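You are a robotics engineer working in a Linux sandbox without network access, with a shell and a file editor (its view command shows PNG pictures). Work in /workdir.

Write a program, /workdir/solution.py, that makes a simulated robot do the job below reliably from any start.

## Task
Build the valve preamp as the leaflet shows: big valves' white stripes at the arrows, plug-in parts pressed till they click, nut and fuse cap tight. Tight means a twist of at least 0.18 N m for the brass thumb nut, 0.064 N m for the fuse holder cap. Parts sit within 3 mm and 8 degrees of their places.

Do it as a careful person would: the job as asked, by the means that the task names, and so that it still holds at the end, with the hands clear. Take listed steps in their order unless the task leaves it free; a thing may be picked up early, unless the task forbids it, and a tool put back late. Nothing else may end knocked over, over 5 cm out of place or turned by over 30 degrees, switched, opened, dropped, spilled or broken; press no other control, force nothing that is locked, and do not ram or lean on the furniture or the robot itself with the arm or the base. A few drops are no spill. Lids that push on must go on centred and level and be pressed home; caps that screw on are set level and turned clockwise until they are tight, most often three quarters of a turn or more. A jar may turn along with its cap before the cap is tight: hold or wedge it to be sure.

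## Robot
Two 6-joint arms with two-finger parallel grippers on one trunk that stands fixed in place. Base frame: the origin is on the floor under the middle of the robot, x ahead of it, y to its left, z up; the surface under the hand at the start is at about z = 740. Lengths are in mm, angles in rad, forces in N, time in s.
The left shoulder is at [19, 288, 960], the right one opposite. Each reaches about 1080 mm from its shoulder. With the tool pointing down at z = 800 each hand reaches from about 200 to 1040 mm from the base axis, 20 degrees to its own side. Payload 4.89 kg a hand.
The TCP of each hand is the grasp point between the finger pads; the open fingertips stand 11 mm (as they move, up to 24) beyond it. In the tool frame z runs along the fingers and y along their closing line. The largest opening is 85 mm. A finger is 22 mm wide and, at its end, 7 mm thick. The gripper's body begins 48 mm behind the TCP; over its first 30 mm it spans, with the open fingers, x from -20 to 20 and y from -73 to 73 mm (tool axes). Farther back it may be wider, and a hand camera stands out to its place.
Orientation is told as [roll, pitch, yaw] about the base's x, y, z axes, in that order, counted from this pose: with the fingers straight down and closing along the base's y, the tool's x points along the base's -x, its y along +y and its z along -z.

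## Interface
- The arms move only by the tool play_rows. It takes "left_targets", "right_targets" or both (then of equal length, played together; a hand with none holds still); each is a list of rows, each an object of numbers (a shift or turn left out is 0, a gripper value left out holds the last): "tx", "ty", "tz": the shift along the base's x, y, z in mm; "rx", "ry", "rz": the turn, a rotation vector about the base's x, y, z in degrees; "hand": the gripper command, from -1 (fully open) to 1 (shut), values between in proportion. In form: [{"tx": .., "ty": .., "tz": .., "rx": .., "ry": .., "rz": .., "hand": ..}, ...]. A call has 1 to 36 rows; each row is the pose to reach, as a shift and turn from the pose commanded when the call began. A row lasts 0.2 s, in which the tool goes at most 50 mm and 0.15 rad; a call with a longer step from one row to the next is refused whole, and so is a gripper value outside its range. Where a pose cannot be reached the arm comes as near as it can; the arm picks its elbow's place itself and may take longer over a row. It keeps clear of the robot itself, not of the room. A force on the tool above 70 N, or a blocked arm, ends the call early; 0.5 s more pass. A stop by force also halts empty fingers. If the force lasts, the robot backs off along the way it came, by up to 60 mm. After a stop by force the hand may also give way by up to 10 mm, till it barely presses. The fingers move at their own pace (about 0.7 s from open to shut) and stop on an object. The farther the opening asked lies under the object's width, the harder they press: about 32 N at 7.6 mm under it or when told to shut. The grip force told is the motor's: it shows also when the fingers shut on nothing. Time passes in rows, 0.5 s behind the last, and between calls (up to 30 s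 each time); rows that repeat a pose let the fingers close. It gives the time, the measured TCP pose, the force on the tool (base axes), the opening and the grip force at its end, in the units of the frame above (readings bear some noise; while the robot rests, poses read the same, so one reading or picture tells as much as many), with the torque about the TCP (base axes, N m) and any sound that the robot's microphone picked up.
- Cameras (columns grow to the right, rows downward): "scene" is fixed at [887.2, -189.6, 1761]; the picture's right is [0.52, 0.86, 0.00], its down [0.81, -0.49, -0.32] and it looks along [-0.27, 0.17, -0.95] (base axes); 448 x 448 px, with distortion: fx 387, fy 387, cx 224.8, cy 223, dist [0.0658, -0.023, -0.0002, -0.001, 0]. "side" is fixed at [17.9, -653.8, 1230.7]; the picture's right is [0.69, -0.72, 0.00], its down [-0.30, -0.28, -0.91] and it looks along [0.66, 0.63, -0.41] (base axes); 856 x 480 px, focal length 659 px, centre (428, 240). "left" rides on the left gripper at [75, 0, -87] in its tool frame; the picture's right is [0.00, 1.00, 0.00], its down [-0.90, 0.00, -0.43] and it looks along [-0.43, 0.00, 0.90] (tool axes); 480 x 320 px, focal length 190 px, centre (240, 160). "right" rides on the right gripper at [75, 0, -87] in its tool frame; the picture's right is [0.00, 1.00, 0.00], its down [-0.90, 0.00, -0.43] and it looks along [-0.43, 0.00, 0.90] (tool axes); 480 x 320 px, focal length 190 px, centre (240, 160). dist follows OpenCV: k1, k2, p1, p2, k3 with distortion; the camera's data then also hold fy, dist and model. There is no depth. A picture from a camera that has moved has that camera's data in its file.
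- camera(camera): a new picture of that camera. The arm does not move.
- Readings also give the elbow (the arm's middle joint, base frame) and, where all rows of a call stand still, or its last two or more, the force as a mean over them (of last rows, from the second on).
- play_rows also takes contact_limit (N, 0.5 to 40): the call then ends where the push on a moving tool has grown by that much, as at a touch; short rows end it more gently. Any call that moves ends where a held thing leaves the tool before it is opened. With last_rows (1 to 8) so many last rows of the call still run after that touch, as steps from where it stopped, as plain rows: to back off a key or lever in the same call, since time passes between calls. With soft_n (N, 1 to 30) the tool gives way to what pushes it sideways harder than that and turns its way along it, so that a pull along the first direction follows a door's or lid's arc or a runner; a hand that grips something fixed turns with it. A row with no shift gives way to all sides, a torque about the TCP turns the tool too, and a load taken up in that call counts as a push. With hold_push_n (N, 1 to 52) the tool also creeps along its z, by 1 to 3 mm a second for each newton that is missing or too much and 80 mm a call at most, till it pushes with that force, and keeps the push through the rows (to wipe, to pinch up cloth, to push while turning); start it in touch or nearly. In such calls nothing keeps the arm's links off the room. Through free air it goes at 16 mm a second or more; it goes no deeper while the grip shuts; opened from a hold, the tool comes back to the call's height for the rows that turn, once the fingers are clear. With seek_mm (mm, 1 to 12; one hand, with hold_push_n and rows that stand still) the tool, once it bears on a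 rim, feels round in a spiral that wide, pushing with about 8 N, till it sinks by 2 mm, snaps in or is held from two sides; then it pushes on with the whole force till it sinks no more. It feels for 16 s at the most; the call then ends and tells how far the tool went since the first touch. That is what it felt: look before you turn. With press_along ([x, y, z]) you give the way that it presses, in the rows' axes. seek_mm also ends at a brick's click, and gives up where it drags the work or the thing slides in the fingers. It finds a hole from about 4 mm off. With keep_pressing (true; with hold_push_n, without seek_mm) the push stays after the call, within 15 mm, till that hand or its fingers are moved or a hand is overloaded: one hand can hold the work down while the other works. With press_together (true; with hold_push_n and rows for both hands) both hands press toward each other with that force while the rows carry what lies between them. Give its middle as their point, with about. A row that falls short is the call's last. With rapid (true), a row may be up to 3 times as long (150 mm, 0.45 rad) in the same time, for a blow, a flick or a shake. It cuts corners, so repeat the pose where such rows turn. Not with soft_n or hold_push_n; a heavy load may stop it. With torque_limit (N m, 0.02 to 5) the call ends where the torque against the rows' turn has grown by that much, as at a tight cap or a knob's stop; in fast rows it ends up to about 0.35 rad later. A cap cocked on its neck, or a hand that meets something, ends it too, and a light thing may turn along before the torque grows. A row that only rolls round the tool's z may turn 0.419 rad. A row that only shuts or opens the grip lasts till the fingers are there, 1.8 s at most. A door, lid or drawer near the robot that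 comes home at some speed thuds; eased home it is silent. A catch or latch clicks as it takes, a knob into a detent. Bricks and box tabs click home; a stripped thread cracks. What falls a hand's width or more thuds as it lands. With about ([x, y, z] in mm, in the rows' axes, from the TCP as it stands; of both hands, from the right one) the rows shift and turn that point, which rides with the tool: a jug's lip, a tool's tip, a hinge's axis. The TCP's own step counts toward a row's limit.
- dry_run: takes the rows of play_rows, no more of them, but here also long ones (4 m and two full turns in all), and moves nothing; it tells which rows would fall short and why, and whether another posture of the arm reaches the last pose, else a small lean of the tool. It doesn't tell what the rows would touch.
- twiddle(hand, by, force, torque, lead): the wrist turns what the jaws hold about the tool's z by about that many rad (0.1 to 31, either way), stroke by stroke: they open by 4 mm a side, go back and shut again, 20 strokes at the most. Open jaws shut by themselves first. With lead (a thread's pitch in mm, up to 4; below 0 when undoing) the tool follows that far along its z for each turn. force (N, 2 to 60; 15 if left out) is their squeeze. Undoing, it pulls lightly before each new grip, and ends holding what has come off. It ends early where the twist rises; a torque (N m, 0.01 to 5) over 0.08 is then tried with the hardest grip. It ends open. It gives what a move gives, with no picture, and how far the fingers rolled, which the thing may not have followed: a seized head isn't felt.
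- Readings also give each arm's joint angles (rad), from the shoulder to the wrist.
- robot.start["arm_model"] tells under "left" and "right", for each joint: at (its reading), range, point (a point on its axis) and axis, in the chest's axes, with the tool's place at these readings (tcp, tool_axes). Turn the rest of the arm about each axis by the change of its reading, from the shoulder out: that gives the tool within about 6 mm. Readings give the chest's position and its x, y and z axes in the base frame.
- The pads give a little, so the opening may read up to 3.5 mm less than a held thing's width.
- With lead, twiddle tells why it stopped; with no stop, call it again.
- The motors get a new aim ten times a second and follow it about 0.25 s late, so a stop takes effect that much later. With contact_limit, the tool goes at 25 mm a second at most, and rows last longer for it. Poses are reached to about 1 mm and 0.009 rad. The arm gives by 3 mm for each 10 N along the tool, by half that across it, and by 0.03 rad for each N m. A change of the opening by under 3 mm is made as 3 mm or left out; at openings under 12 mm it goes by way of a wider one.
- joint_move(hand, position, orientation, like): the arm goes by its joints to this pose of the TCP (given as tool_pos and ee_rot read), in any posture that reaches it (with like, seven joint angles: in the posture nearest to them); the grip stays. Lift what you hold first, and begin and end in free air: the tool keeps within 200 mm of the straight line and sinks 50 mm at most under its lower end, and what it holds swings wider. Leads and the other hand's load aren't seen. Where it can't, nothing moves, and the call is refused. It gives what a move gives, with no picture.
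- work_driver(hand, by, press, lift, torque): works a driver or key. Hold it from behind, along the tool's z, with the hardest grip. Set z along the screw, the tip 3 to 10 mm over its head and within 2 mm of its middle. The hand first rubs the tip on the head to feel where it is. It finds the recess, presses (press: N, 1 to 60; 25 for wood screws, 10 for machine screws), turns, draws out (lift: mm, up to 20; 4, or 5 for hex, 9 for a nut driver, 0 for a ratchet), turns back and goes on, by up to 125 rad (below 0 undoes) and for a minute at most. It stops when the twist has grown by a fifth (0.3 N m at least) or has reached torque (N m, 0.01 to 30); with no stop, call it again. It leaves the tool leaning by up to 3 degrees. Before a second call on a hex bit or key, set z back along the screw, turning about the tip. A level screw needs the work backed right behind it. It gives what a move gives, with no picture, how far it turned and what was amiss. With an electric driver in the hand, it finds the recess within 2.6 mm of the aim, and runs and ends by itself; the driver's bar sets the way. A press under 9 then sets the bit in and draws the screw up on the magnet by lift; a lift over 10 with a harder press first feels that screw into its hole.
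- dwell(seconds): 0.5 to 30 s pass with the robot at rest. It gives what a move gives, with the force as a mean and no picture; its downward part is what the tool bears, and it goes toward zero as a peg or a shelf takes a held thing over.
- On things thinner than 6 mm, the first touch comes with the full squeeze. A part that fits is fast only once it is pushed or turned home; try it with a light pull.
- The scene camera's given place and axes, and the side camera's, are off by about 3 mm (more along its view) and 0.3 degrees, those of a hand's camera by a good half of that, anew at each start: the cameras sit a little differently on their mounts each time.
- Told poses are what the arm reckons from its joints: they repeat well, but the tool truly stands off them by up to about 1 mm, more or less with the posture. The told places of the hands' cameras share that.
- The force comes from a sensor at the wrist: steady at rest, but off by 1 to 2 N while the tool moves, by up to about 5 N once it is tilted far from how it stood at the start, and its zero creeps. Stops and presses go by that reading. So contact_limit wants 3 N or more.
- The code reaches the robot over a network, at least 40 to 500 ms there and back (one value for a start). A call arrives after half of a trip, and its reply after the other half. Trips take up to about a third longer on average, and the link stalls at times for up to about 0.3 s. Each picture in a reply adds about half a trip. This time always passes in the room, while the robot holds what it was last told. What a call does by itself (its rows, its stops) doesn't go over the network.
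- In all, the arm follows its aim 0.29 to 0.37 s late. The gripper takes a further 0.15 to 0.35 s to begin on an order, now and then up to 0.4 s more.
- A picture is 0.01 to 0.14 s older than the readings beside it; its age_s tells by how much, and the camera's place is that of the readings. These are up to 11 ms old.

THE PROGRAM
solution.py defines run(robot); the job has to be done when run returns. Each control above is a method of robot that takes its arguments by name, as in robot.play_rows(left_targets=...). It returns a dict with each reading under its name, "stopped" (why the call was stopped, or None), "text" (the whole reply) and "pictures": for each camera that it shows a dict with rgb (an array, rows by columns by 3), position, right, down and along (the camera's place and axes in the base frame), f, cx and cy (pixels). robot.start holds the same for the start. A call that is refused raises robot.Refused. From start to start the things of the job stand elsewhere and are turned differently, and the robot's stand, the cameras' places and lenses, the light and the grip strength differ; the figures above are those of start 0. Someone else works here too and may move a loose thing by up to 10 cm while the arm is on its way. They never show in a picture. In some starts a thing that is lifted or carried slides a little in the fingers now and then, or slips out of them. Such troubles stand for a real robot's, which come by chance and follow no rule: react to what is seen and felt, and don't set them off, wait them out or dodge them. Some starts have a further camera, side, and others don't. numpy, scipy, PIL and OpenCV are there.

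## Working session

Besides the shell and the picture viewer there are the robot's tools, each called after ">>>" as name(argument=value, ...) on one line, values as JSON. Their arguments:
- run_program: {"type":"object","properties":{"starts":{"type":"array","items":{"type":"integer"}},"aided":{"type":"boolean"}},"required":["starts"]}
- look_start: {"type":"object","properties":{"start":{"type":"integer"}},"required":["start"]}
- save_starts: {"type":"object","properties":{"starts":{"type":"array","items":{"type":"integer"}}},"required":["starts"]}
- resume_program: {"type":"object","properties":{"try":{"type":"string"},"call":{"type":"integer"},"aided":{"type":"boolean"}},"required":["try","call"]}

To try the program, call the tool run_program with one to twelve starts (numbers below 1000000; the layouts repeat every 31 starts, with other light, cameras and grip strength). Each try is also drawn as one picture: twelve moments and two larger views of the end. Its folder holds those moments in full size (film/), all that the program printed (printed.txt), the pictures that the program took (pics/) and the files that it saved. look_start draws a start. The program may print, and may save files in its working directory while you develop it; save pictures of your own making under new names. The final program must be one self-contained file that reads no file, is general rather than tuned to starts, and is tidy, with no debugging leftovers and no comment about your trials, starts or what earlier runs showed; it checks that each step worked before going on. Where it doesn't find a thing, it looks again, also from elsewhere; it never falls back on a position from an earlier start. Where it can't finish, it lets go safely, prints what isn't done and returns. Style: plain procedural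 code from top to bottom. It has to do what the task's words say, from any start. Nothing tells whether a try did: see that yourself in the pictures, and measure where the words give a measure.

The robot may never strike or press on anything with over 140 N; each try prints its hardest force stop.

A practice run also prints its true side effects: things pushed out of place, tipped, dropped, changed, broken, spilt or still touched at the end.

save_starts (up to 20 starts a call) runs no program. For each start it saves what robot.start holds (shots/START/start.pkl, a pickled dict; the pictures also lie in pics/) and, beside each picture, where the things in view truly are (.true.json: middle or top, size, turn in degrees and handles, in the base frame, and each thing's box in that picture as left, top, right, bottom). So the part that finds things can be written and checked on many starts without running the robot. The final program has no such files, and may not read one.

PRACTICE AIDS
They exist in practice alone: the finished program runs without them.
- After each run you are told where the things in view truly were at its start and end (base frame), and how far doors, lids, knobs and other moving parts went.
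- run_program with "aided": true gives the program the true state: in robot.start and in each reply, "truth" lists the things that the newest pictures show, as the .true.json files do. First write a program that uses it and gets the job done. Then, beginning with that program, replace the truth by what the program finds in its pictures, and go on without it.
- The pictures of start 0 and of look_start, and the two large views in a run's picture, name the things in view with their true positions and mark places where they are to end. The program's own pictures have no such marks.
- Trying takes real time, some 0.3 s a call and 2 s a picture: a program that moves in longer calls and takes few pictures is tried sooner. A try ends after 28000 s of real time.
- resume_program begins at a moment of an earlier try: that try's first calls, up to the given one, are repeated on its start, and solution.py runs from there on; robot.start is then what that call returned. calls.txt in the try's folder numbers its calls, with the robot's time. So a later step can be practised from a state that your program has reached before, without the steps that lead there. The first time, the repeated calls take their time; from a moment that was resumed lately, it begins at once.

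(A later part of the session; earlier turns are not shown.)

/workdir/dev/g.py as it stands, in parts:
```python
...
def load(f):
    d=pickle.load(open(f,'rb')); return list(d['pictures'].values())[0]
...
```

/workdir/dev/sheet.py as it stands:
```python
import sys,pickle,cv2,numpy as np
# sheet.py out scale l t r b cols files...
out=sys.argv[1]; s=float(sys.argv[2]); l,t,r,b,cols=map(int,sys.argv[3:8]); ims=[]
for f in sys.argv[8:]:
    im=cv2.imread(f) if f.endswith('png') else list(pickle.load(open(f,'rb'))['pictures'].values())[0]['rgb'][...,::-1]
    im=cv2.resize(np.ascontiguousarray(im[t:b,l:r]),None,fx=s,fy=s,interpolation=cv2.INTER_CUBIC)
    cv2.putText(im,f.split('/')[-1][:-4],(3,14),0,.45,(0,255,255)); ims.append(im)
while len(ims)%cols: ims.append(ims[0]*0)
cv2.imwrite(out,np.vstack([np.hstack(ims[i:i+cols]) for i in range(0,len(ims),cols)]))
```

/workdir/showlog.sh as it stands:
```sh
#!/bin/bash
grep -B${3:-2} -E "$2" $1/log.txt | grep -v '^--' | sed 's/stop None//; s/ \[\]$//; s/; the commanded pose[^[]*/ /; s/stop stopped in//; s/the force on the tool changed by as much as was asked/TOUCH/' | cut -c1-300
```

>>> run_program(starts=[54,23,6,9], aided=true)

```text
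start 54: the program ran to its end; ended at 53 s after 13 calls; force stops 0; side effects: none; picture: runs/009_start54/film.png
truly, at the start (base frame, mm): preamp chassis middle [521.0, 97.0, 800.0], turned -91.0 degrees; rubber transformer pad middle [601.0, 315.0, 763.0], turned -91.0 degrees; ring transformer middle [519.0, 339.0, 764.0], turned 33.0 degrees; steel clamp disc middle [604.0, 415.0, 764.0], turned -91.0 degrees; cartridge fuse middle [383.0, 190.0, 765.0], turned -91.0 degrees; brass thumb nut middle [462.0, 501.0, 755.0], turned -78.0 degrees; rectifier valve middle [583.0, -195.0, 802.0], turned -51.0 degrees; output valve middle [650.0, -120.0, 785.0], turned 108.0 degrees; output valve middle [617.0, -311.0, 764.0], turned -58.0 degrees; small input valve middle [473.0, -105.0, 777.0], turned 113.0 degrees; valve shield middle [400.0, -90.0, 780.0], turned -4.0 degrees; small input valve middle [456.0, -173.0, 777.0], turned -82.0 degrees; valve shield middle [367.0, -204.0, 780.0], turned 51.0 degrees; filter capacitor middle [437.0, 391.0, 771.0], turned -112.0 degrees; filter capacitor middle [390.0, 425.0, 771.0], turned -69.0 degrees; fuse holder cap middle [334.0, 102.0, 761.0], turned -162.0 degrees
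truly, at the end (base frame, mm): preamp chassis middle [521.0, 97.0, 800.0], turned -91.0 degrees; rubber transformer pad middle [601.0, 315.0, 763.0], turned -91.0 degrees; ring transformer middle [519.0, 339.0, 764.0], turned 33.0 degrees; steel clamp disc middle [604.0, 415.0, 764.0], turned -91.0 degrees; cartridge fuse middle [383.0, 190.0, 765.0], turned -91.0 degrees; brass thumb nut middle [462.0, 501.0, 755.0], turned -78.0 degrees; rectifier valve middle [583.0, -195.0, 802.0], turned -51.0 degrees; output valve middle [650.0, -120.0, 785.0], turned 108.0 degrees; output valve middle [617.0, -311.0, 764.0], turned -58.0 degrees; small input valve middle [473.0, -105.0, 777.0], turned 113.0 degrees; valve shield middle [400.0, -90.0, 780.0], turned -4.0 degrees; small input valve middle [456.0, -173.0, 777.0], turned -82.0 degrees; valve shield middle [367.0, -204.0, 780.0], turned 51.0 degrees; filter capacitor middle [437.0, 391.0, 771.0], turned -112.0 degrees; filter capacitor middle [390.0, 425.0, 771.0], turned -69.0 degrees; fuse holder cap middle [334.0, 102.0, 761.0], turned -162.0 degrees

start 23: the program ran to its end; ended at 97 s after 56 calls; force stops 0; side effects: preamp valve2 broken; picture: runs/009_start23/film.png
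truly, at the start (base frame, mm): preamp chassis middle [521.0, 96.0, 800.0], turned -91.0 degrees; rubber transformer pad middle [601.0, 314.0, 763.0], turned -91.0 degrees; ring transformer middle [519.0, 339.0, 764.0], turned 33.0 degrees; steel clamp disc middle [604.0, 414.0, 764.0], turned -91.0 degrees; cartridge fuse middle [383.0, 190.0, 765.0], turned -91.0 degrees; brass thumb nut middle [462.0, 501.0, 755.0], turned -78.0 degrees; rectifier valve middle [583.0, -195.0, 802.0], turned -51.0 degrees; output valve middle [650.0, -120.0, 785.0], turned 108.0 degrees; output valve middle [617.0, -311.0, 764.0], turned -58.0 degrees; small input valve middle [473.0, -105.0, 777.0], turned 113.0 degrees; valve shield middle [400.0, -90.0, 780.0], turned -4.0 degrees; small input valve middle [456.0, -173.0, 777.0], turned -82.0 degrees; valve shield middle [367.0, -205.0, 780.0], turned 51.0 degrees; filter capacitor middle [437.0, 391.0, 771.0], turned -112.0 degrees; filter capacitor middle [390.0, 425.0, 771.0], turned -69.0 degrees; fuse holder cap middle [334.0, 102.0, 761.0], turned -162.0 degrees
truly, at the end (base frame, mm): preamp chassis middle [521.0, 96.0, 800.0], turned -91.0 degrees; rubber transformer pad middle [601.0, 314.0, 763.0], turned -91.0 degrees; ring transformer middle [519.0, 339.0, 764.0], turned 33.0 degrees; steel clamp disc middle [604.0, 414.0, 764.0], turned -91.0 degrees; cartridge fuse middle [383.0, 190.0, 765.0], turned -91.0 degrees; brass thumb nut middle [462.0, 501.0, 755.0], turned -78.0 degrees; rectifier valve middle [566.0, 115.0, 850.0], turned -92.0 degrees; output valve middle [564.0, 50.0, 843.0], turned -111.0 degrees; output valve middle [-7734.0, 728.0, -59993.0], turned 174.0 degrees; small input valve middle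 [473.0, -105.0, 777.0], turned 113.0 degrees; valve shield middle [400.0, -90.0, 780.0], turned -4.0 degrees; small input valve middle [456.0, -173.0, 777.0], turned -82.0 degrees; valve shield middle [367.0, -205.0, 780.0], turned 51.0 degrees; filter capacitor middle [437.0, 391.0, 771.0], turned -112.0 degrees; filter capacitor middle [390.0, 425.0, 771.0], turned -69.0 degrees; fuse holder cap middle [334.0, 102.0, 761.0], turned -162.0 degrees

start 6: the program ran to its end; ended at 174 s after 97 calls; force stops 0; side effects: none; picture: runs/009_start6/film.png
truly, at the start (base frame, mm): preamp chassis middle [461.0, 6.0, 800.0], turned -90.0 degrees; rubber transformer pad middle [538.0, 226.0, 763.0], turned -90.0 degrees; ring transformer middle [290.0, 316.0, 764.0], turned 162.0 degrees; steel clamp disc middle [538.0, 326.0, 764.0], turned -90.0 degrees; cartridge fuse middle [322.0, 97.0, 765.0], turned -90.0 degrees; brass thumb nut middle [377.0, 300.0, 755.0], turned -94.0 degrees; rectifier valve middle [614.0, -278.0, 762.0], turned -122.0 degrees; output valve middle [479.0, -216.0, 764.0], turned 19.0 degrees; output valve middle [582.0, -354.0, 764.0], turned 58.0 degrees; small input valve middle [392.0, -214.0, 777.0], turned -21.0 degrees; valve shield middle [549.0, -411.0, 780.0], turned -103.0 degrees; small input valve middle [435.0, -249.0, 777.0], turned -113.0 degrees; valve shield middle [457.0, -401.0, 780.0], turned -121.0 degrees; filter capacitor middle [265.0, 245.0, 771.0], turned -102.0 degrees; filter capacitor middle [335.0, 55.0, 771.0], turned -30.0 degrees; fuse holder cap middle [281.0, 50.0, 761.0], turned -73.0 degrees
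truly, at the end (base frame, mm): preamp chassis middle [461.0, 6.0, 800.0], turned -90.0 degrees; rubber transformer pad middle [505.0, 106.0, 799.0], turned -100.0 degrees; ring transformer middle [291.0, 316.0, 764.0], turned 162.0 degrees; steel clamp disc middle [505.0, 106.0, 816.0], turned -96.0 degrees; cartridge fuse middle [322.0, 97.0, 765.0], turned -90.0 degrees; brass thumb nut middle [505.0, 106.0, 843.0], turned 96.0 degrees; rectifier valve middle [614.0, -278.0, 762.0], turned -123.0 degrees; output valve middle [479.0, -216.0, 764.0], turned 19.0 degrees; output valve middle [582.0, -354.0, 764.0], turned 59.0 degrees; small input valve middle [392.0, -214.0, 777.0], turned -21.0 degrees; valve shield middle [549.0, -411.0, 780.0], turned -103.0 degrees; small input valve middle [435.0, -249.0, 777.0], turned -113.0 degrees; valve shield middle [457.0, -401.0, 780.0], turned -121.0 degrees; filter capacitor middle [265.0, 245.0, 771.0], turned -102.0 degrees; filter capacitor middle [336.0, 55.0, 771.0], turned -30.0 degrees; fuse holder cap middle [282.0, 50.0, 761.0], turned -73.0 degrees

start 9: the program ran to its end; ended at 98 s after 42 calls; force stops 1, the hardest at 70 N; side effects: none; picture: runs/009_start9/film.png
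truly, at the start (base frame, mm): preamp chassis middle [515.0, -60.0, 800.0], turned -90.0 degrees; rubber transformer pad middle [590.0, 160.0, 763.0], turned -90.0 degrees; ring transformer middle [324.0, 160.0, 764.0], turned 40.0 degrees; steel clamp disc middle [590.0, 260.0, 764.0], turned -90.0 degrees; cartridge fuse middle [375.0, 30.0, 765.0], turned -90.0 degrees; brass thumb nut middle [437.0, 316.0, 755.0], turned 0.0 degrees; rectifier valve middle [585.0, -350.0, 802.0], turned -50.0 degrees; output valve middle [748.0, -332.0, 755.0], turned -12.0 degrees; output valve middle [646.0, -417.0, 763.0], turned -110.0 degrees; small input valve middle [505.0, -252.0, 777.0], turned 119.0 degrees; valve shield middle [318.0, -254.0, 780.0], turned 4.0 degrees; small input valve middle [512.0, -369.0, 777.0], turned -76.0 degrees; valve shield middle [334.0, -75.0, 780.0], turned 173.0 degrees; filter capacitor middle [516.0, 285.0, 771.0], turned 71.0 degrees; filter capacitor middle [644.0, 129.0, 771.0], turned 101.0 degrees; fuse holder cap middle [346.0, -30.0, 761.0], turned 136.0 degrees
truly, at the end (base frame, mm): preamp chassis middle [515.0, -60.0, 800.0], turned -90.0 degrees; rubber transformer pad middle [590.0, 160.0, 763.0], turned -90.0 degrees; ring transformer middle [324.0, 160.0, 764.0], turned 40.0 degrees; steel clamp disc middle [590.0, 260.0, 764.0], turned -90.0 degrees; cartridge fuse middle [475.0, 60.0, 813.0], turned -100.0 degrees; brass thumb nut middle [437.0, 316.0, 755.0], turned 0.0 degrees; rectifier valve middle [585.0, -350.0, 802.0], turned -50.0 degrees; output valve middle [748.0, -332.0, 755.0], turned -12.0 degrees; output valve middle [646.0, -417.0, 763.0], turned -110.0 degrees; small input valve middle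 [505.0, -252.0, 777.0], turned 119.0 degrees; valve shield middle [318.0, -254.0, 780.0], turned 4.0 degrees; small input valve middle [512.0, -369.0, 777.0], turned -76.0 degrees; valve shield middle [334.0, -75.0, 780.0], turned 173.0 degrees; filter capacitor middle [516.0, 285.0, 771.0], turned 71.0 degrees; filter capacitor middle [644.0, 129.0, 771.0], turned 101.0 degrees; fuse holder cap middle [346.0, -30.0, 761.0], turned 136.0 degrees
```

```bash
cd /workdir; grep TRUTH runs/009_start54/log.txt | cut -c1-120; echo; sed -n 13,200p runs/009_start23/log.txt | grep -E 'TRUTH|HEIGHT|heard|hold_push' | cut -c1-170; echo; grep -E 'grip|stop [^N]|heard' -A1 runs/009_start9/log.txt | cut -c1-200 | head -30
```

```text
TRUTH output valve [([650.0, -120.0, 785.0], 108.0, 0), ([617.0, -311.0, 764.0], -58.0, 91)]
TRUTH output valve [([650.0, -120.0, 785.0], 108.0, 0), ([617.0, -311.0, 764.0], -58.0, 91)]
TRUTH output valve [([650.0, -120.0, 785.0], 108.0, 0), ([617.0, -311.0, 764.0], -58.0, 91)]
TRUTH output valve [([650.0, -120.0, 785.0], 108.0, 0), ([617.0, -311.0, 764.0], -58.0, 91)]
TRUTH output valve [([650.0, -120.0, 785.0], 108.0, 0), ([617.0, -311.0, 764.0], -58.0, 91)]
TRUTH output valve [([650.0, -120.0, 785.0], 108.0, 0), ([617.0, -311.0, 764.0], -58.0, 91)]
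TRUTH output valve [([650.0, -120.0, 785.0], 108.0, 0), ([617.0, -311.0, 764.0], -58.0, 91)]
TRUTH output valve [([650.0, -120.0, 785.0], 108.0, 0), ([617.0, -311.0, 764.0], -58.0, 91)]

TRUTH output valve [([650.0, -120.0, 785.0], 108.0, 0), ([617.0, -311.0, 764.0], -58.0, 91)]
TRUTH output valve [([650.0, -120.0, 785.0], 108.0, 0), ([617.0, -311.0, 764.0], -58.0, 91)]
TRUTH output valve [([650.0, -120.0, 785.0], 108.0, 0), ([628.0, -334.0, 763.0], 60.0, 100)]
11 go  t 21.1 stop None ['heard: crash']
TRUTH output valve [([650.0, -120.0, 785.0], 108.0, 0), ([-7734.0, 728.0, -59993.0], 174.0, 78)]
HEIGHT touch 4.7
18 go {'hold_push_n': 10} t 31.3 stop None []
HEIGHT press10 4.5
TRUTH rectifier valve [([565.0, 115.0, 851.0], -92.0, 1)]
19 go {'hold_push_n': 16} t 34.1 stop None []
HEIGHT press16 4.4
TRUTH rectifier valve [([566.0, 115.0, 851.0], -92.0, 0)]
20 go {'hold_push_n': 22} t 36.8 stop None ['heard: snap']
HEIGHT press22 3.8
TRUTH rectifier valve [([566.0, 115.0, 850.0], -92.0, 0)]
HEIGHT touch 12.0
35 go {'hold_push_n': 26} t 63.1 stop None []
HEIGHT press26 3.0
TRUTH output valve [([564.0, 50.0, 843.0], -121.0, 0), ([-7734.0, 728.0, -59993.0], 174.0, 78)]
38 go {'hold_push_n': 26} t 68.2 stop None []
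HEIGHT press26 2.6
TRUTH output valve [([564.0, 51.0, 843.0], -114.0, 0), ([-7734.0, 728.0, -59993.0], 174.0, 78)]
40 go  t 70.3 stop None ['heard: snap']
41 go {'hold_push_n': 26} t 73.0 stop None []
HEIGHT press26 2.3
TRUTH output valve [([564.0, 51.0, 843.0], -111.0, 0), ([-7734.0, 728.0, -59993.0], 174.0, 78)]
44 go {'hold_push_n': 26} t 77.9 stop None []
HEIGHT press26 1.6
TRUTH output valve [([564.0, 51.0, 843.0], -111.0, 0), ([-7734.0, 728.0, -59993.0], 174.0, 78)]
47 go {'hold_push_n': 26} t 82.8 stop None []
HEIGHT press26 0.9
TRUTH output valve [([564.0, 51.0, 843.0], -111.0, 0), ([-7734.0, 728.0, -59993.0], 174.0, 78)]
50 go {'hold_push_n': 26} t 87.7 stop None []
HEIGHT press26 0.2
TRUTH output valve [([564.0, 51.0, 843.0], -111.0, 0), ([-7734.0, 728.0, -59993.0], 174.0, 78)]
53 go {'hold_push_n': 26} t 92.5 stop None []
HEIGHT press26 -0.1
TRUTH output valve [([564.0, 51.0, 843.0], -111.0, 0), ([-7734.0, 728.0, -59993.0], 174.0, 78)]
TRUTH output valve [([564.0, 50.0, 843.0], -111.0, 0), ([-7734.0, 728.0, -59993.0], 174.0, 78)]

10 grip0  t 19.1 stop None []
     l [374.6, 30.1, 796.6] [0.002, 0.004, 0.002] F [-0.3, 0.1, -0.4] T [-0.02, -0.03, 0.01] w 6.5 41.9
--
15 go {'contact_limit': 3} t 25.5 stop stopped in row 1 (left hand): the force on the tool changed by as much as was asked; the commanded pose now lies on the row's line, as far along as the tool got 
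     l [475.6, 60.1, 863.5] [0.0, -0.004, -0.009] F [-1.0, 0.0, -0.1] T [-0.02, -0.03, 0.0] w 6.5 42.0
--
16 grip20  t 27.0 stop None []
     l [475.8, 60.1, 863.7] [0.0, -0.005, -0.009] F [-0.4, 0.1, -0.3] T [-0.02, -0.06, -0.01] w 20.1 0.0
--
19 go  t 31.5 stop stopped in row 4 (left hand): the force on the tool passed its limit at 70 N (the readings are from after the stop); the commanded pose is now the measured one []
     l [347.0, -30.3, 826.2] [-0.005, 0.004, 0.0] F [-0.7, 0.3, -0.1] T [-0.04, -0.1, 0.0] w 42.8 0.1
20 grip13  t 33.2 stop None []
     l [347.2, -30.5, 826.3] [-0.005, 0.002, 0.0] F [-0.6, 0.3, -0.4] T [-0.05, -0.09, 0.0] w 12.9 0.1
--
28  {'hold_push_n': 3, 'torque_limit': 0.04} t 46.6 stop stopped in row 4 (left hand): the torque grew by the amount asked; the commanded pose is now the measured one []
     l [474.4, 60.2, 839.8] [-0.002, 0.002, 1.564] F [-0.9, 0.0, 0.6] T [-0.09, -0.24, 0.02] w 13.3 1.9
--
41 grip40  t 96.4 stop None []
     l [474.7, 60.2, 839.8] [0.006, -0.005, -2.939] F [0.3, 0.1, -0.9] T [-0.03, 0.04, -0.01] w 40.1 0.0
```

```bash
cd /workdir; grep -E 'grip0|grip4' -A1 runs/009_start6/log.txt | head -8 | cut -c1-200; ./showlog.sh runs/009_start6 'HEIGHT (nut|stroke|tight)' 2 | sed 's/the commanded.*//' | cut -c1-200; grep 'TRUTH brass' runs/009_start6/log.txt | cut -c22-
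```

```text
10 grip46  t 17.2 stop None []
     l [537.1, 225.6, 780.6] [0.009, -0.002, 0.0] F [-0.1, -1.9, 0.3] T [-0.14, -0.01, 0.01] w 56.0 30.2
--
20 grip47  t 31.8 stop None []
     l [289.8, 316.7, 819.7] [0.007, -0.002, 0.0] F [0.3, -0.4, 0.3] T [0.05, 0.04, 0.01] w 47.1 0.1
--
32 grip40  t 49.0 stop None []
     l [537.8, 325.7, 779.5] [0.005, 0.001, -0.002] F [0.6, 0.3, 0.9] T [0.01, 0.1, 0.01] w 50.0 30.8
50 go {'contact_limit': 3} t 73.4  row 1 (left hand): TOUCH 
     l [504.9, 105.0, 872.2] [0.0, -0.003, 2.267] F [-2.6, 2.2, 0.1] T [-0.03, 0.07, 0.0] w 25.6 31.3
HEIGHT nut 50.6
51  {'hold_push_n': 3, 'torque_limit': 0.1} t 77.1 
     l [505.3, 104.9, 874.8] [0.0, -0.002, -2.953] F [-1.3, 0.5, 2.8] T [0.0, -0.04, 0.01] w 25.6 30.6
HEIGHT stroke 53.2
55  {'hold_push_n': 3, 'torque_limit': 0.1} t 87.2 
     l [506.0, 105.7, 873.0] [-0.003, 0.005, -2.953] F [-0.5, 1.5, 2.9] T [0.28, 0.04, 0.02] w 23.9 35.8
HEIGHT stroke 51.4
59  {'hold_push_n': 3, 'torque_limit': 0.1} t 97.0 
     l [505.3, 105.6, 871.5] [-0.002, 0.0, -2.946] F [-0.3, 3.1, 0.4] T [-0.06, -0.03, 0.03] w 25.6 35.6
HEIGHT stroke 49.9
63  {'hold_push_n': 3, 'torque_limit': 0.1} t 108.1 
     l [504.4, 105.4, 869.9] [-0.003, 0.0, -2.946] F [-3.6, -0.9, 0.8] T [0.04, 0.08, 0.02] w 23.9 36.4
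HEIGHT stroke 48.3
67  {'hold_push_n': 3, 'torque_limit': 0.1} t 118.6 
     l [505.7, 105.7, 868.8] [-0.002, 0.0, -2.948] F [-0.5, 3.0, 1.2] T [-0.01, 0.01, 0.02] w 25.6 35.8
HEIGHT stroke 47.2
71  {'hold_push_n': 3, 'torque_limit': 0.1} t 129.5 
     l [504.1, 105.5, 867.9] [-0.002, 0.0, -2.949] F [-6.5, 1.0, 4.3] T [-0.07, 0.08, 0.03] w 23.9 36.0
HEIGHT stroke 46.3
75  {'hold_push_n': 3, 'torque_limit': 0.1} t 139.7 
     l [505.4, 105.7, 866.4] [-0.002, 0.005, -2.948] F [-0.1, 3.7, 0.5] T [-0.12, -0.01, 0.02] w 25.6 35.7
HEIGHT stroke 44.8
79  {'hold_push_n': 3, 'torque_limit': 0.1} t 150.2 
     l [504.1, 105.3, 865.1] [0.0, -0.004, -2.955] F [-5.7, 0.0, 2.0] T [0.08, 0.23, 0.03] w 23.9 36.4
HEIGHT stroke 43.5
83  {'hold_push_n': 3, 'torque_limit': 0.1} t 159.1  row 6 (left hand): the torque grew by the amount asked 
     l [504.0, 105.2, 864.3] [0.003, 0.014, 0.494] F [0.9, -0.4, 1.2] T [0.07, 0.09, -0.22] w 23.9 36.2
HEIGHT stroke 42.7
85 dwell t 161.2 
     l [504.0, 105.1, 864.3] [0.003, 0.014, 0.487] F [0.6, 0.0, 1.6] T [0.0, 0.08, -0.12] w 23.9 36.2
HEIGHT tight 42.7
87 dwell t 163.3 
     l [504.0, 105.1, 864.3] [0.004, 0.014, 0.482] F [0.2, 0.2, 1.2] T [-0.05, 0.06, -0.09] w 23.9 35.5
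HEIGHT tight 42.7
89 dwell t 165.3 
     l [504.1, 105.1, 864.3] [0.003, 0.014, 0.476] F [0.5, 0.1, 0.9] T [0.05, 0.04, -0.05] w 23.9 35.5
HEIGHT tight 42.7
91 dwell t 167.4 
     l [504.1, 105.1, 864.3] [0.003, 0.014, 0.474] F [-0.7, 0.4, 0.2] T [-0.08, -0.05, -0.04] w 23.9 36.0
HEIGHT tight 42.7
93 dwell t 169.5 
     l [504.1, 105.2, 864.3] [0.003, 0.014, 0.469] F [-0.6, 0.0, 0.7] T [0.01, -0.1, -0.01] w 23.9 35.4
HEIGHT tight 42.7
95 dwell t 171.6 
     l [504.1, 105.2, 864.3] [0.002, 0.014, 0.463] F [0.3, 0.4, 0.8] T [-0.06, 0.05, 0.01] w 24.3 36.0
HEIGHT tight 42.7
 [([505.0, 106.0, 854.0], 35.0, 0)]
 [([505.0, 105.0, 856.0], 96.0, 1)]
 [([505.0, 106.0, 849.0], 168.0, 0)]
 [([505.0, 106.0, 848.0], -131.0, 0)]
 [([505.0, 106.0, 847.0], -57.0, 0)]
 [([505.0, 106.0, 846.0], 4.0, 0)]
 [([505.0, 106.0, 845.0], 78.0, 0)]
 [([505.0, 106.0, 845.0], 139.0, 0)]
 [([505.0, 106.0, 844.0], -147.0, 0)]
 [([505.0, 106.0, 843.0], 96.0, 0)]
 [([505.0, 106.0, 843.0], 96.0, 0)]
 [([505.0, 106.0, 843.0], 96.0, 0)]
 [([505.0, 106.0, 843.0], 96.0, 0)]
 [([505.0, 106.0, 843.0], 96.0, 0)]
 [([505.0, 106.0, 843.0], 96.0, 0)]
 [([505.0, 106.0, 843.0], 96.0, 0)]
```

```bash
cd /workdir
grep -E '^(18|19|20) ' -A1 runs/009_start6/log.txt | cut -c1-400; grep -E '^(84|86|88|94) ' -A1 runs/009_start6/log.txt | cut -c1-300;  python3 -c "
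import pickle,numpy as np
m=pickle.load(open('shots/0/start.pkl','rb'))['arm_model']
for h in m:
    print(h)
    for k,v in m[h].items(): print(' ',k,np.round(v,2).tolist())
"
```

```text
18 go  t 29.2 stop None []
     l [289.0, 315.6, 906.3] [-0.007, -0.002, 0.0] F [0.2, 0.4, -0.3] T [-0.04, 0.02, 0.01] w 77.1 0.2
19 go  t 30.5 stop None ["left hand out of reach, approached as far as the arm can: row 3 (row 3: the arm would meet the robot's body; short by 42.0 mm and 0.0 rad)"]
     l [289.9, 316.7, 819.7] [0.007, -0.002, 0.0] F [0.2, -0.2, 0.3] T [0.03, 0.03, 0.01] w 77.1 0.0
20 grip47  t 31.8 stop None []
     l [289.8, 316.7, 819.7] [0.007, -0.002, 0.0] F [0.3, -0.4, 0.3] T [0.05, 0.04, 0.01] w 47.1 0.1
84  {'torque_limit': 0.08} t 160.1 stop stopped in row 2 (left hand): the torque grew by the amount asked; the commanded pose is now the measured one []
     l [504.0, 105.1, 864.3] [0.003, 0.014, 0.487] F [0.7, 0.3, 1.7] T [-0.05, 0.09, -0.16] w 23.9 36.3
--
86  {'torque_limit': 0.08} t 162.2 stop stopped in row 2 (left hand): the torque grew by the amount asked; the commanded pose is now the measured one []
     l [504.0, 105.1, 864.3] [0.004, 0.014, 0.476] F [0.2, 0.4, 1.3] T [-0.06, 0.05, -0.13] w 23.9 35.5
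--
88  {'torque_limit': 0.1} t 164.2 stop stopped in row 2 (left hand): the torque grew by the amount asked; the commanded pose is now the measured one []
     l [504.1, 105.2, 864.3] [0.003, 0.014, 0.475] F [0.4, 0.1, 0.7] T [0.01, 0.02, -0.08] w 23.9 35.6
--
94  {'torque_limit': 0.3} t 170.5 stop stopped in row 3 (left hand): the torque grew by the amount asked; the commanded pose is now the measured one []
     l [504.1, 105.2, 864.3] [0.002, 0.014, 0.461] F [0.5, 0.8, 0.7] T [-0.12, 0.06, 0.0] w 24.3 35.9
left
  at [0.3, 0.15, 0.0, 1.61, 1.76, 1.57, 0.3]
  range [[-2.97, 2.97], [-1.66, 1.95], [0.0, 0.0], [0.03, 2.86], [-1.15, 4.76], [-2.97, 2.97], [-3.05, 3.05]]
  point [[60.0, 420.0, 0.0], [19.3, 288.1, 0.0], [19.3, 288.1, 0.0], [119.0, 394.4, 420.2], [487.1, 280.8, 347.3], [449.6, 159.5, 347.3], [545.2, 129.9, 247.3]]
  axis [[0.0, 0.0, -1.0], [0.3, 0.96, 0.0], [0.0, 0.0, 0.0], [0.3, 0.96, 0.0], [-0.3, -0.96, 0.0], [0.96, -0.3, 0.0], [-0.0, 0.0, 1.0]]Traceback (most recent call last):
  File "<string>", line 6, in <module>
    for k,v in m[h].items(): print(' ',k,np.round(v,2).tolist())
                                         ~~~~~~~~^^^^^
    return _wrapfunc(a, 'round', decimals=decimals, out=out)
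    return _wrapit(obj, method, *args, **kwds)
    result = getattr(arr, method)(*args, **kwds)
numpy._core._exceptions._UFuncOutputCastingError: Cannot cast ufunc 'multiply' output from dtype('float64') to dtype('bool') with casting rule 'same_kind'
```

```bash
cd /workdir; python3 dev/sheet.py tmp/z.png 1 0 0 480 320 4 runs/005_start0/s{01,07,10,16}.pkl runs/005_start3/s{01,07,10,16}.pkl runs/005_start5/s{01,07,10,16}.pkl runs/005_start19/s{01,07,10,16}.pkl; cat dev/x2.py
```

```text
def run(robot):
    init(robot)
    pickle.dump(robot.start,open('start.pkl','wb'))
    pad=things('rubber transformer pad')[0]; a=pad['yaw']+90
    Z=rot([0,0,1],a); o=np.array(pad['centre'])-Z@[75,220,0]; o[2]=749
    R=Z@rot([0,1,0],10)@R0
    k=0
    for i,x in enumerate([-150,-10,130]):
        for y in ([380,240,100] if i%2==0 else [100,240,380]):
            T={'left':(o+Z@[x,y,290]-R@CAM,R),'right':(o+Z@[x,y-510,290]-R@CAM,R)}
            go2(T,hold=1)
            for h in T: snap(h,'s%02d'%k); k+=1
    snap('scene','scene')
    print('x'*3000)
```

View /workdir/tmp/z.png

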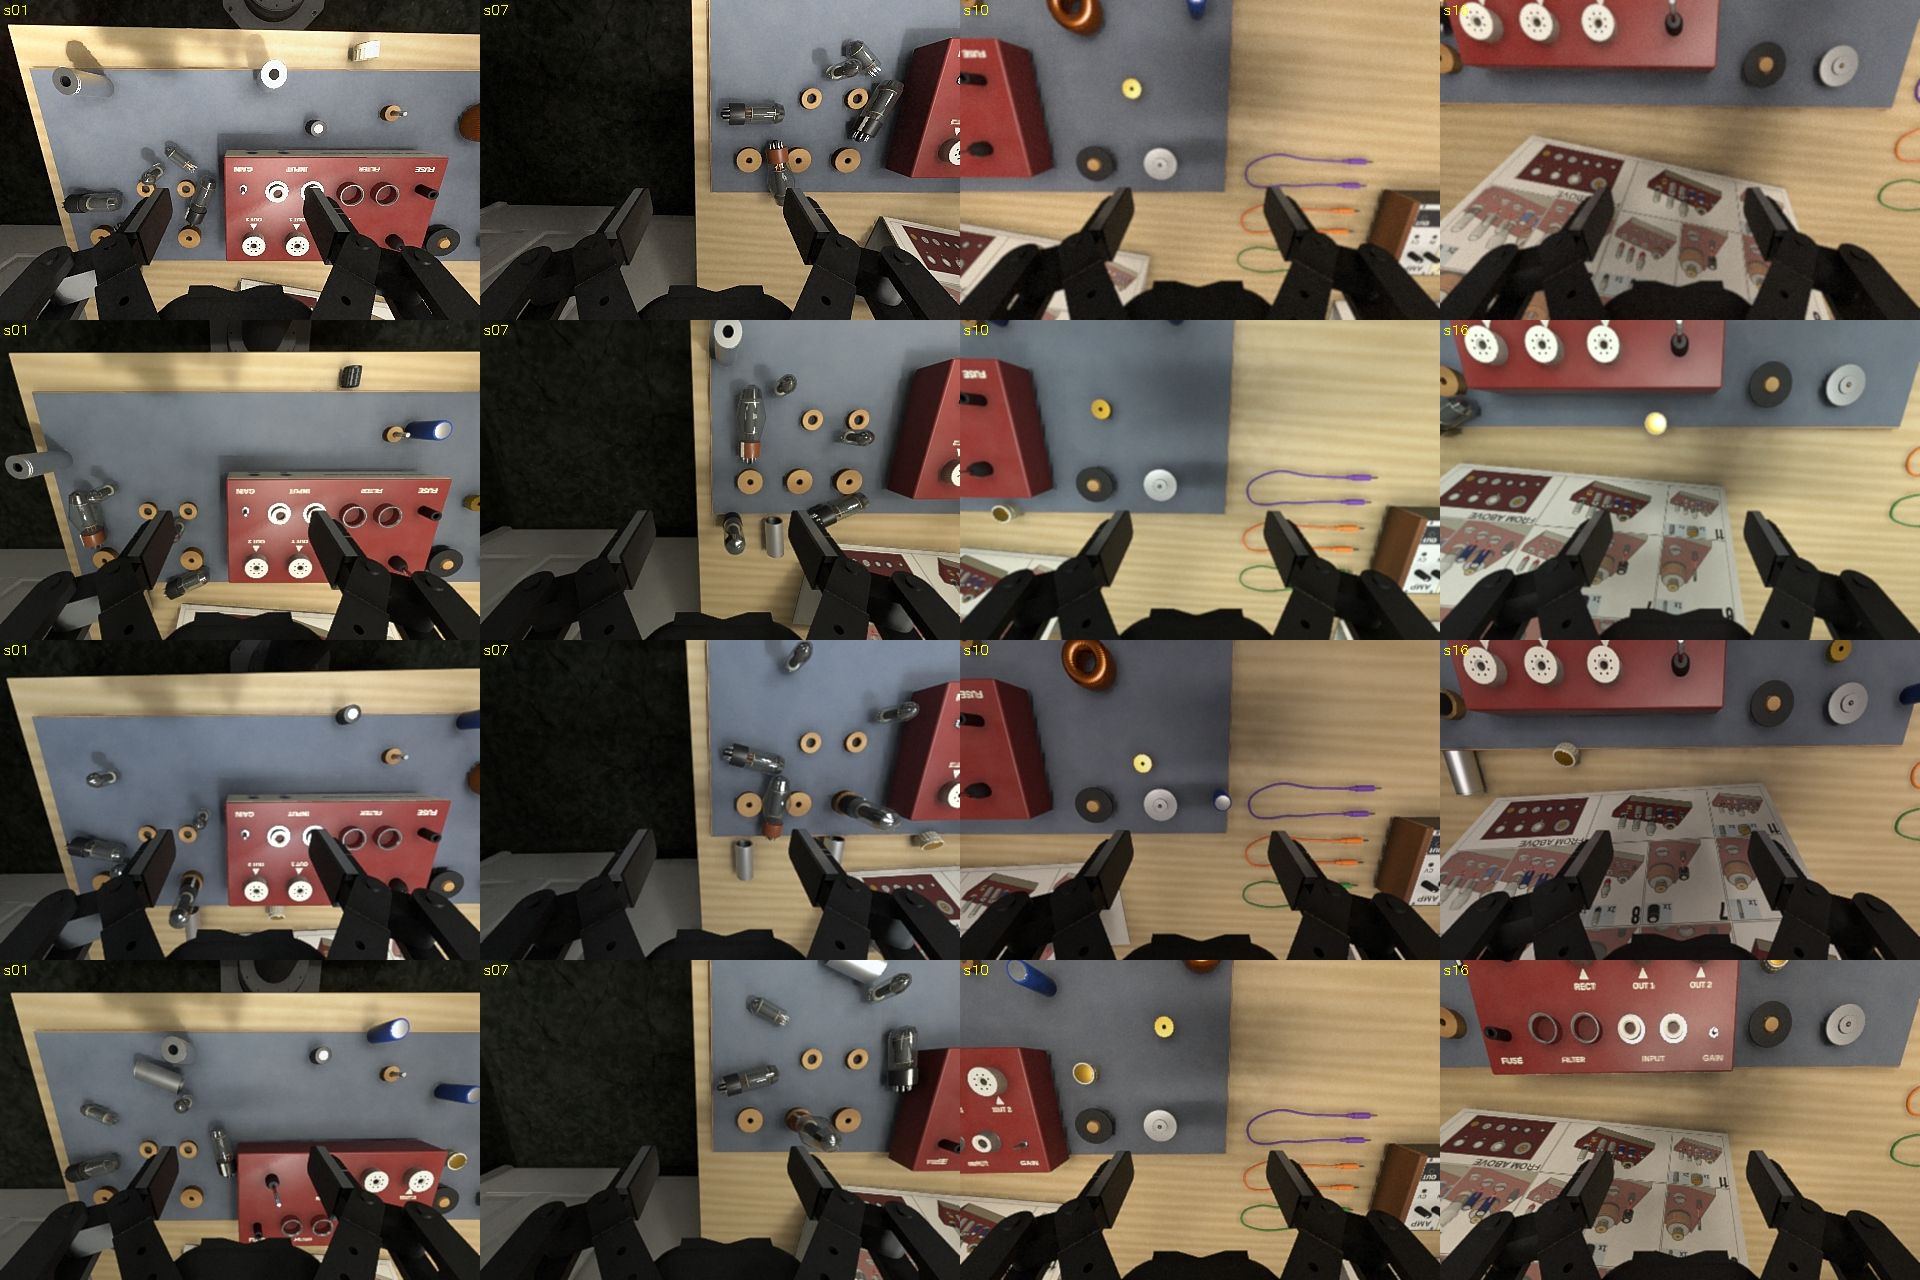

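```bash
cd /workdir; python3 -c "
import pickle,numpy as np
s=pickle.load(open('shots/0/start.pkl','rb'))
print([k for k in s if k!='pictures'])
m=s['arm_model']
for h in m: print(h,{k:v for k,v in m[h].items() if k not in('point','axis')})
print(m['right']['point'],m['right']['axis'])
print({k:(v if k!='rgb' else 0) for k,v in s['pictures']['scene'].items()})
for i in range(0,31,3):
    s=pickle.load(open('shots/%d/start.pkl'%i,'rb')); print(i,s['chest position'],s['chest axes'][0],s['arm_model']['left']['point'][0],s['left_tool_pos'],s['right_tool_pos'],list(s['pictures']),s['pictures']['left']['f'])
"; python3 dev/sheet.py tmp/z.png 2 0 130 480 320 2 runs/005_start3/s10.pkl runs/005_start0/s01.pkl runs/008_start23/at_rect23.pkl runs/008_start0/outp_lying.pkl
```

```text
['stopped', 'text', 't', 'left_tool_pos', 'left_ee_rot', 'left_wrist_force', 'left_torque', 'left_gripper_width', 'left_gripper_force', 'left_joint angles', 'left_elbow', 'right_tool_pos', 'right_ee_rot', 'right_wrist_force', 'right_torque', 'right_gripper_width', 'right_gripper_force', 'right_joint angles', 'right_elbow', 'chest position', 'chest axes', 'arm_model']
left {'at': [0.2995, 0.15097, 0.0, 1.60675, 1.75824, 1.57045, 0.2995], 'range': [[-2.96706, 2.96706], [-1.65806, 1.95477], [0.0, 0.0], [0.03491, 2.86234], [-1.15192, 4.76475], [-2.96706, 2.96706], [-3.05433, 3.05433]], 'slides': [False, False, False, False, False, False, False], 'tcp': [545.2, 129.9, 105.3], 'tool_axes': [[-1.0, 0.0, -0.0003], [0.0, 1.0, -0.0005], [0.0003, -0.0005, -1.0]]}
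right {'at': [0.08063, -0.07348, 0.0, 1.82998, 1.75615, 1.57062, 0.08063], 'range': [[-2.96706, 2.96706], [-1.65806, 1.95477], [0.0, 0.0], [0.03491, 2.86234], [-1.15192, 4.76475], [-2.96706, 2.96706], [-3.05433, 3.05433]], 'slides': [False, False, False, False, False, False, False], 'tcp': [501.7, -249.8, 109.5], 'tool_axes': [[-1.0, -0.0001, 0.0002], [-0.0001, 1.0, 0.0001], [-0.0002, 0.0001, -1.0]]}
[[60.0, -420.0, 0.0], [48.9, -282.5, 0.0], [48.9, -282.5, 0.0], [28.3, -415.5, 423.9], [412.3, -384.5, 351.5], [402.1, -257.9, 351.5], [501.7, -249.8, 251.5]] [[0.0, 0.0, 1.0], [-0.0806, 0.9967, 0.0], [0.0, 0.0, 0.0], [-0.0806, 0.9967, 0.0], [0.0806, -0.9967, 0.0], [-0.9967, -0.0806, 0.0002], [-0.0002, 0.0001, -1.0]]
{'position': array([ 887.2, -189.6, 1761. ]), 'right': array([0.5169, 0.856 , 0.    ]), 'down': array([ 0.8109, -0.4897, -0.3203]), 'along': array([-0.2742,  0.1656, -0.9473]), 'f': 387.0, 'cx': 224.8, 'cy': 223.0, 'fy': 387.0, 'dist': array([ 0.0658, -0.023 , -0.0002, -0.001 ,  0.    ]), 'model': 'radial', 'age_s': 0.092, 'rgb': 0}
0 [-0.1, -0.0, 960.0] [1.0, 0.0, 0.0] [60.0, 420.0, 0.0] [545.1, 130.0, 1065.2] [501.4, -249.9, 1069.4] ['scene', 'right', 'left', 'side'] 189.9
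3 [0.3, -0.0, 960.0] [1.0, 0.0004, 0.0] [60.0, 420.0, 0.0] [542.7, 139.5, 1040.1] [578.6, -353.8, 1107.0] ['scene', 'right', 'left', 'side'] 189.9
6 [-0.0, -0.1, 959.8] [1.0, 0.0, 0.0] [60.0, 420.0, 0.0] [554.4, 77.0, 1082.8] [504.6, -315.9, 1044.9] ['scene', 'right', 'left', 'side'] 189.9
9 [-0.1, -0.0, 959.9] [1.0, 0.0, 0.0] [60.0, 420.0, 0.0] [544.0, 134.2, 1108.8] [647.5, -413.8, 1043.7] ['scene', 'right', 'left', 'side'] 189.9
12 [-0.1, -0.2, 960.1] [1.0, 0.0004, 0.0] [60.0, 420.0, 0.0] [652.6, 222.3, 1069.8] [613.0, -334.5, 1075.6] ['scene', 'right', 'left', 'side'] 189.9
15 [0.2, 0.0, 959.9] [1.0, 0.0004, 0.0] [60.0, 420.0, 0.0] [559.7, 27.6, 1094.2] [522.3, -491.1, 1051.1] ['scene', 'right', 'left', 'side'] 189.9
18 [0.1, 0.1, 959.9] [1.0, 0.0, 0.0] [60.0, 420.0, 0.0] [535.3, 166.8, 1021.0] [550.9, -231.8, 1078.3] ['scene', 'right', 'left', 'side'] 189.9
21 [-0.2, 0.1, 959.9] [1.0, 0.0, 0.0] [60.0, 420.0, 0.0] [581.3, 156.3, 1100.0] [546.2, -413.8, 1059.1] ['scene', 'right', 'left', 'side'] 189.9
24 [-0.0, 0.1, 959.9] [1.0, 0.0, 0.0] [60.0, 420.0, 0.0] [551.2, 101.0, 1008.0] [677.2, -414.9, 1027.4] ['scene', 'right', 'left', 'side'] 189.9
27 [0.2, 0.0, 960.0] [1.0, 0.0, 0.0] [60.0, 420.0, 0.0] [541.3, 145.7, 1056.1] [633.4, -278.0, 1106.1] ['scene', 'right', 'left', 'side'] 189.9
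30 [0.2, 0.2, 960.1] [1.0, 0.0, 0.0] [60.0, 420.0, 0.0] [536.8, 162.9, 1066.2] [613.3, -239.5, 1036.9] ['scene', 'right', 'left', 'side'] 189.9
```

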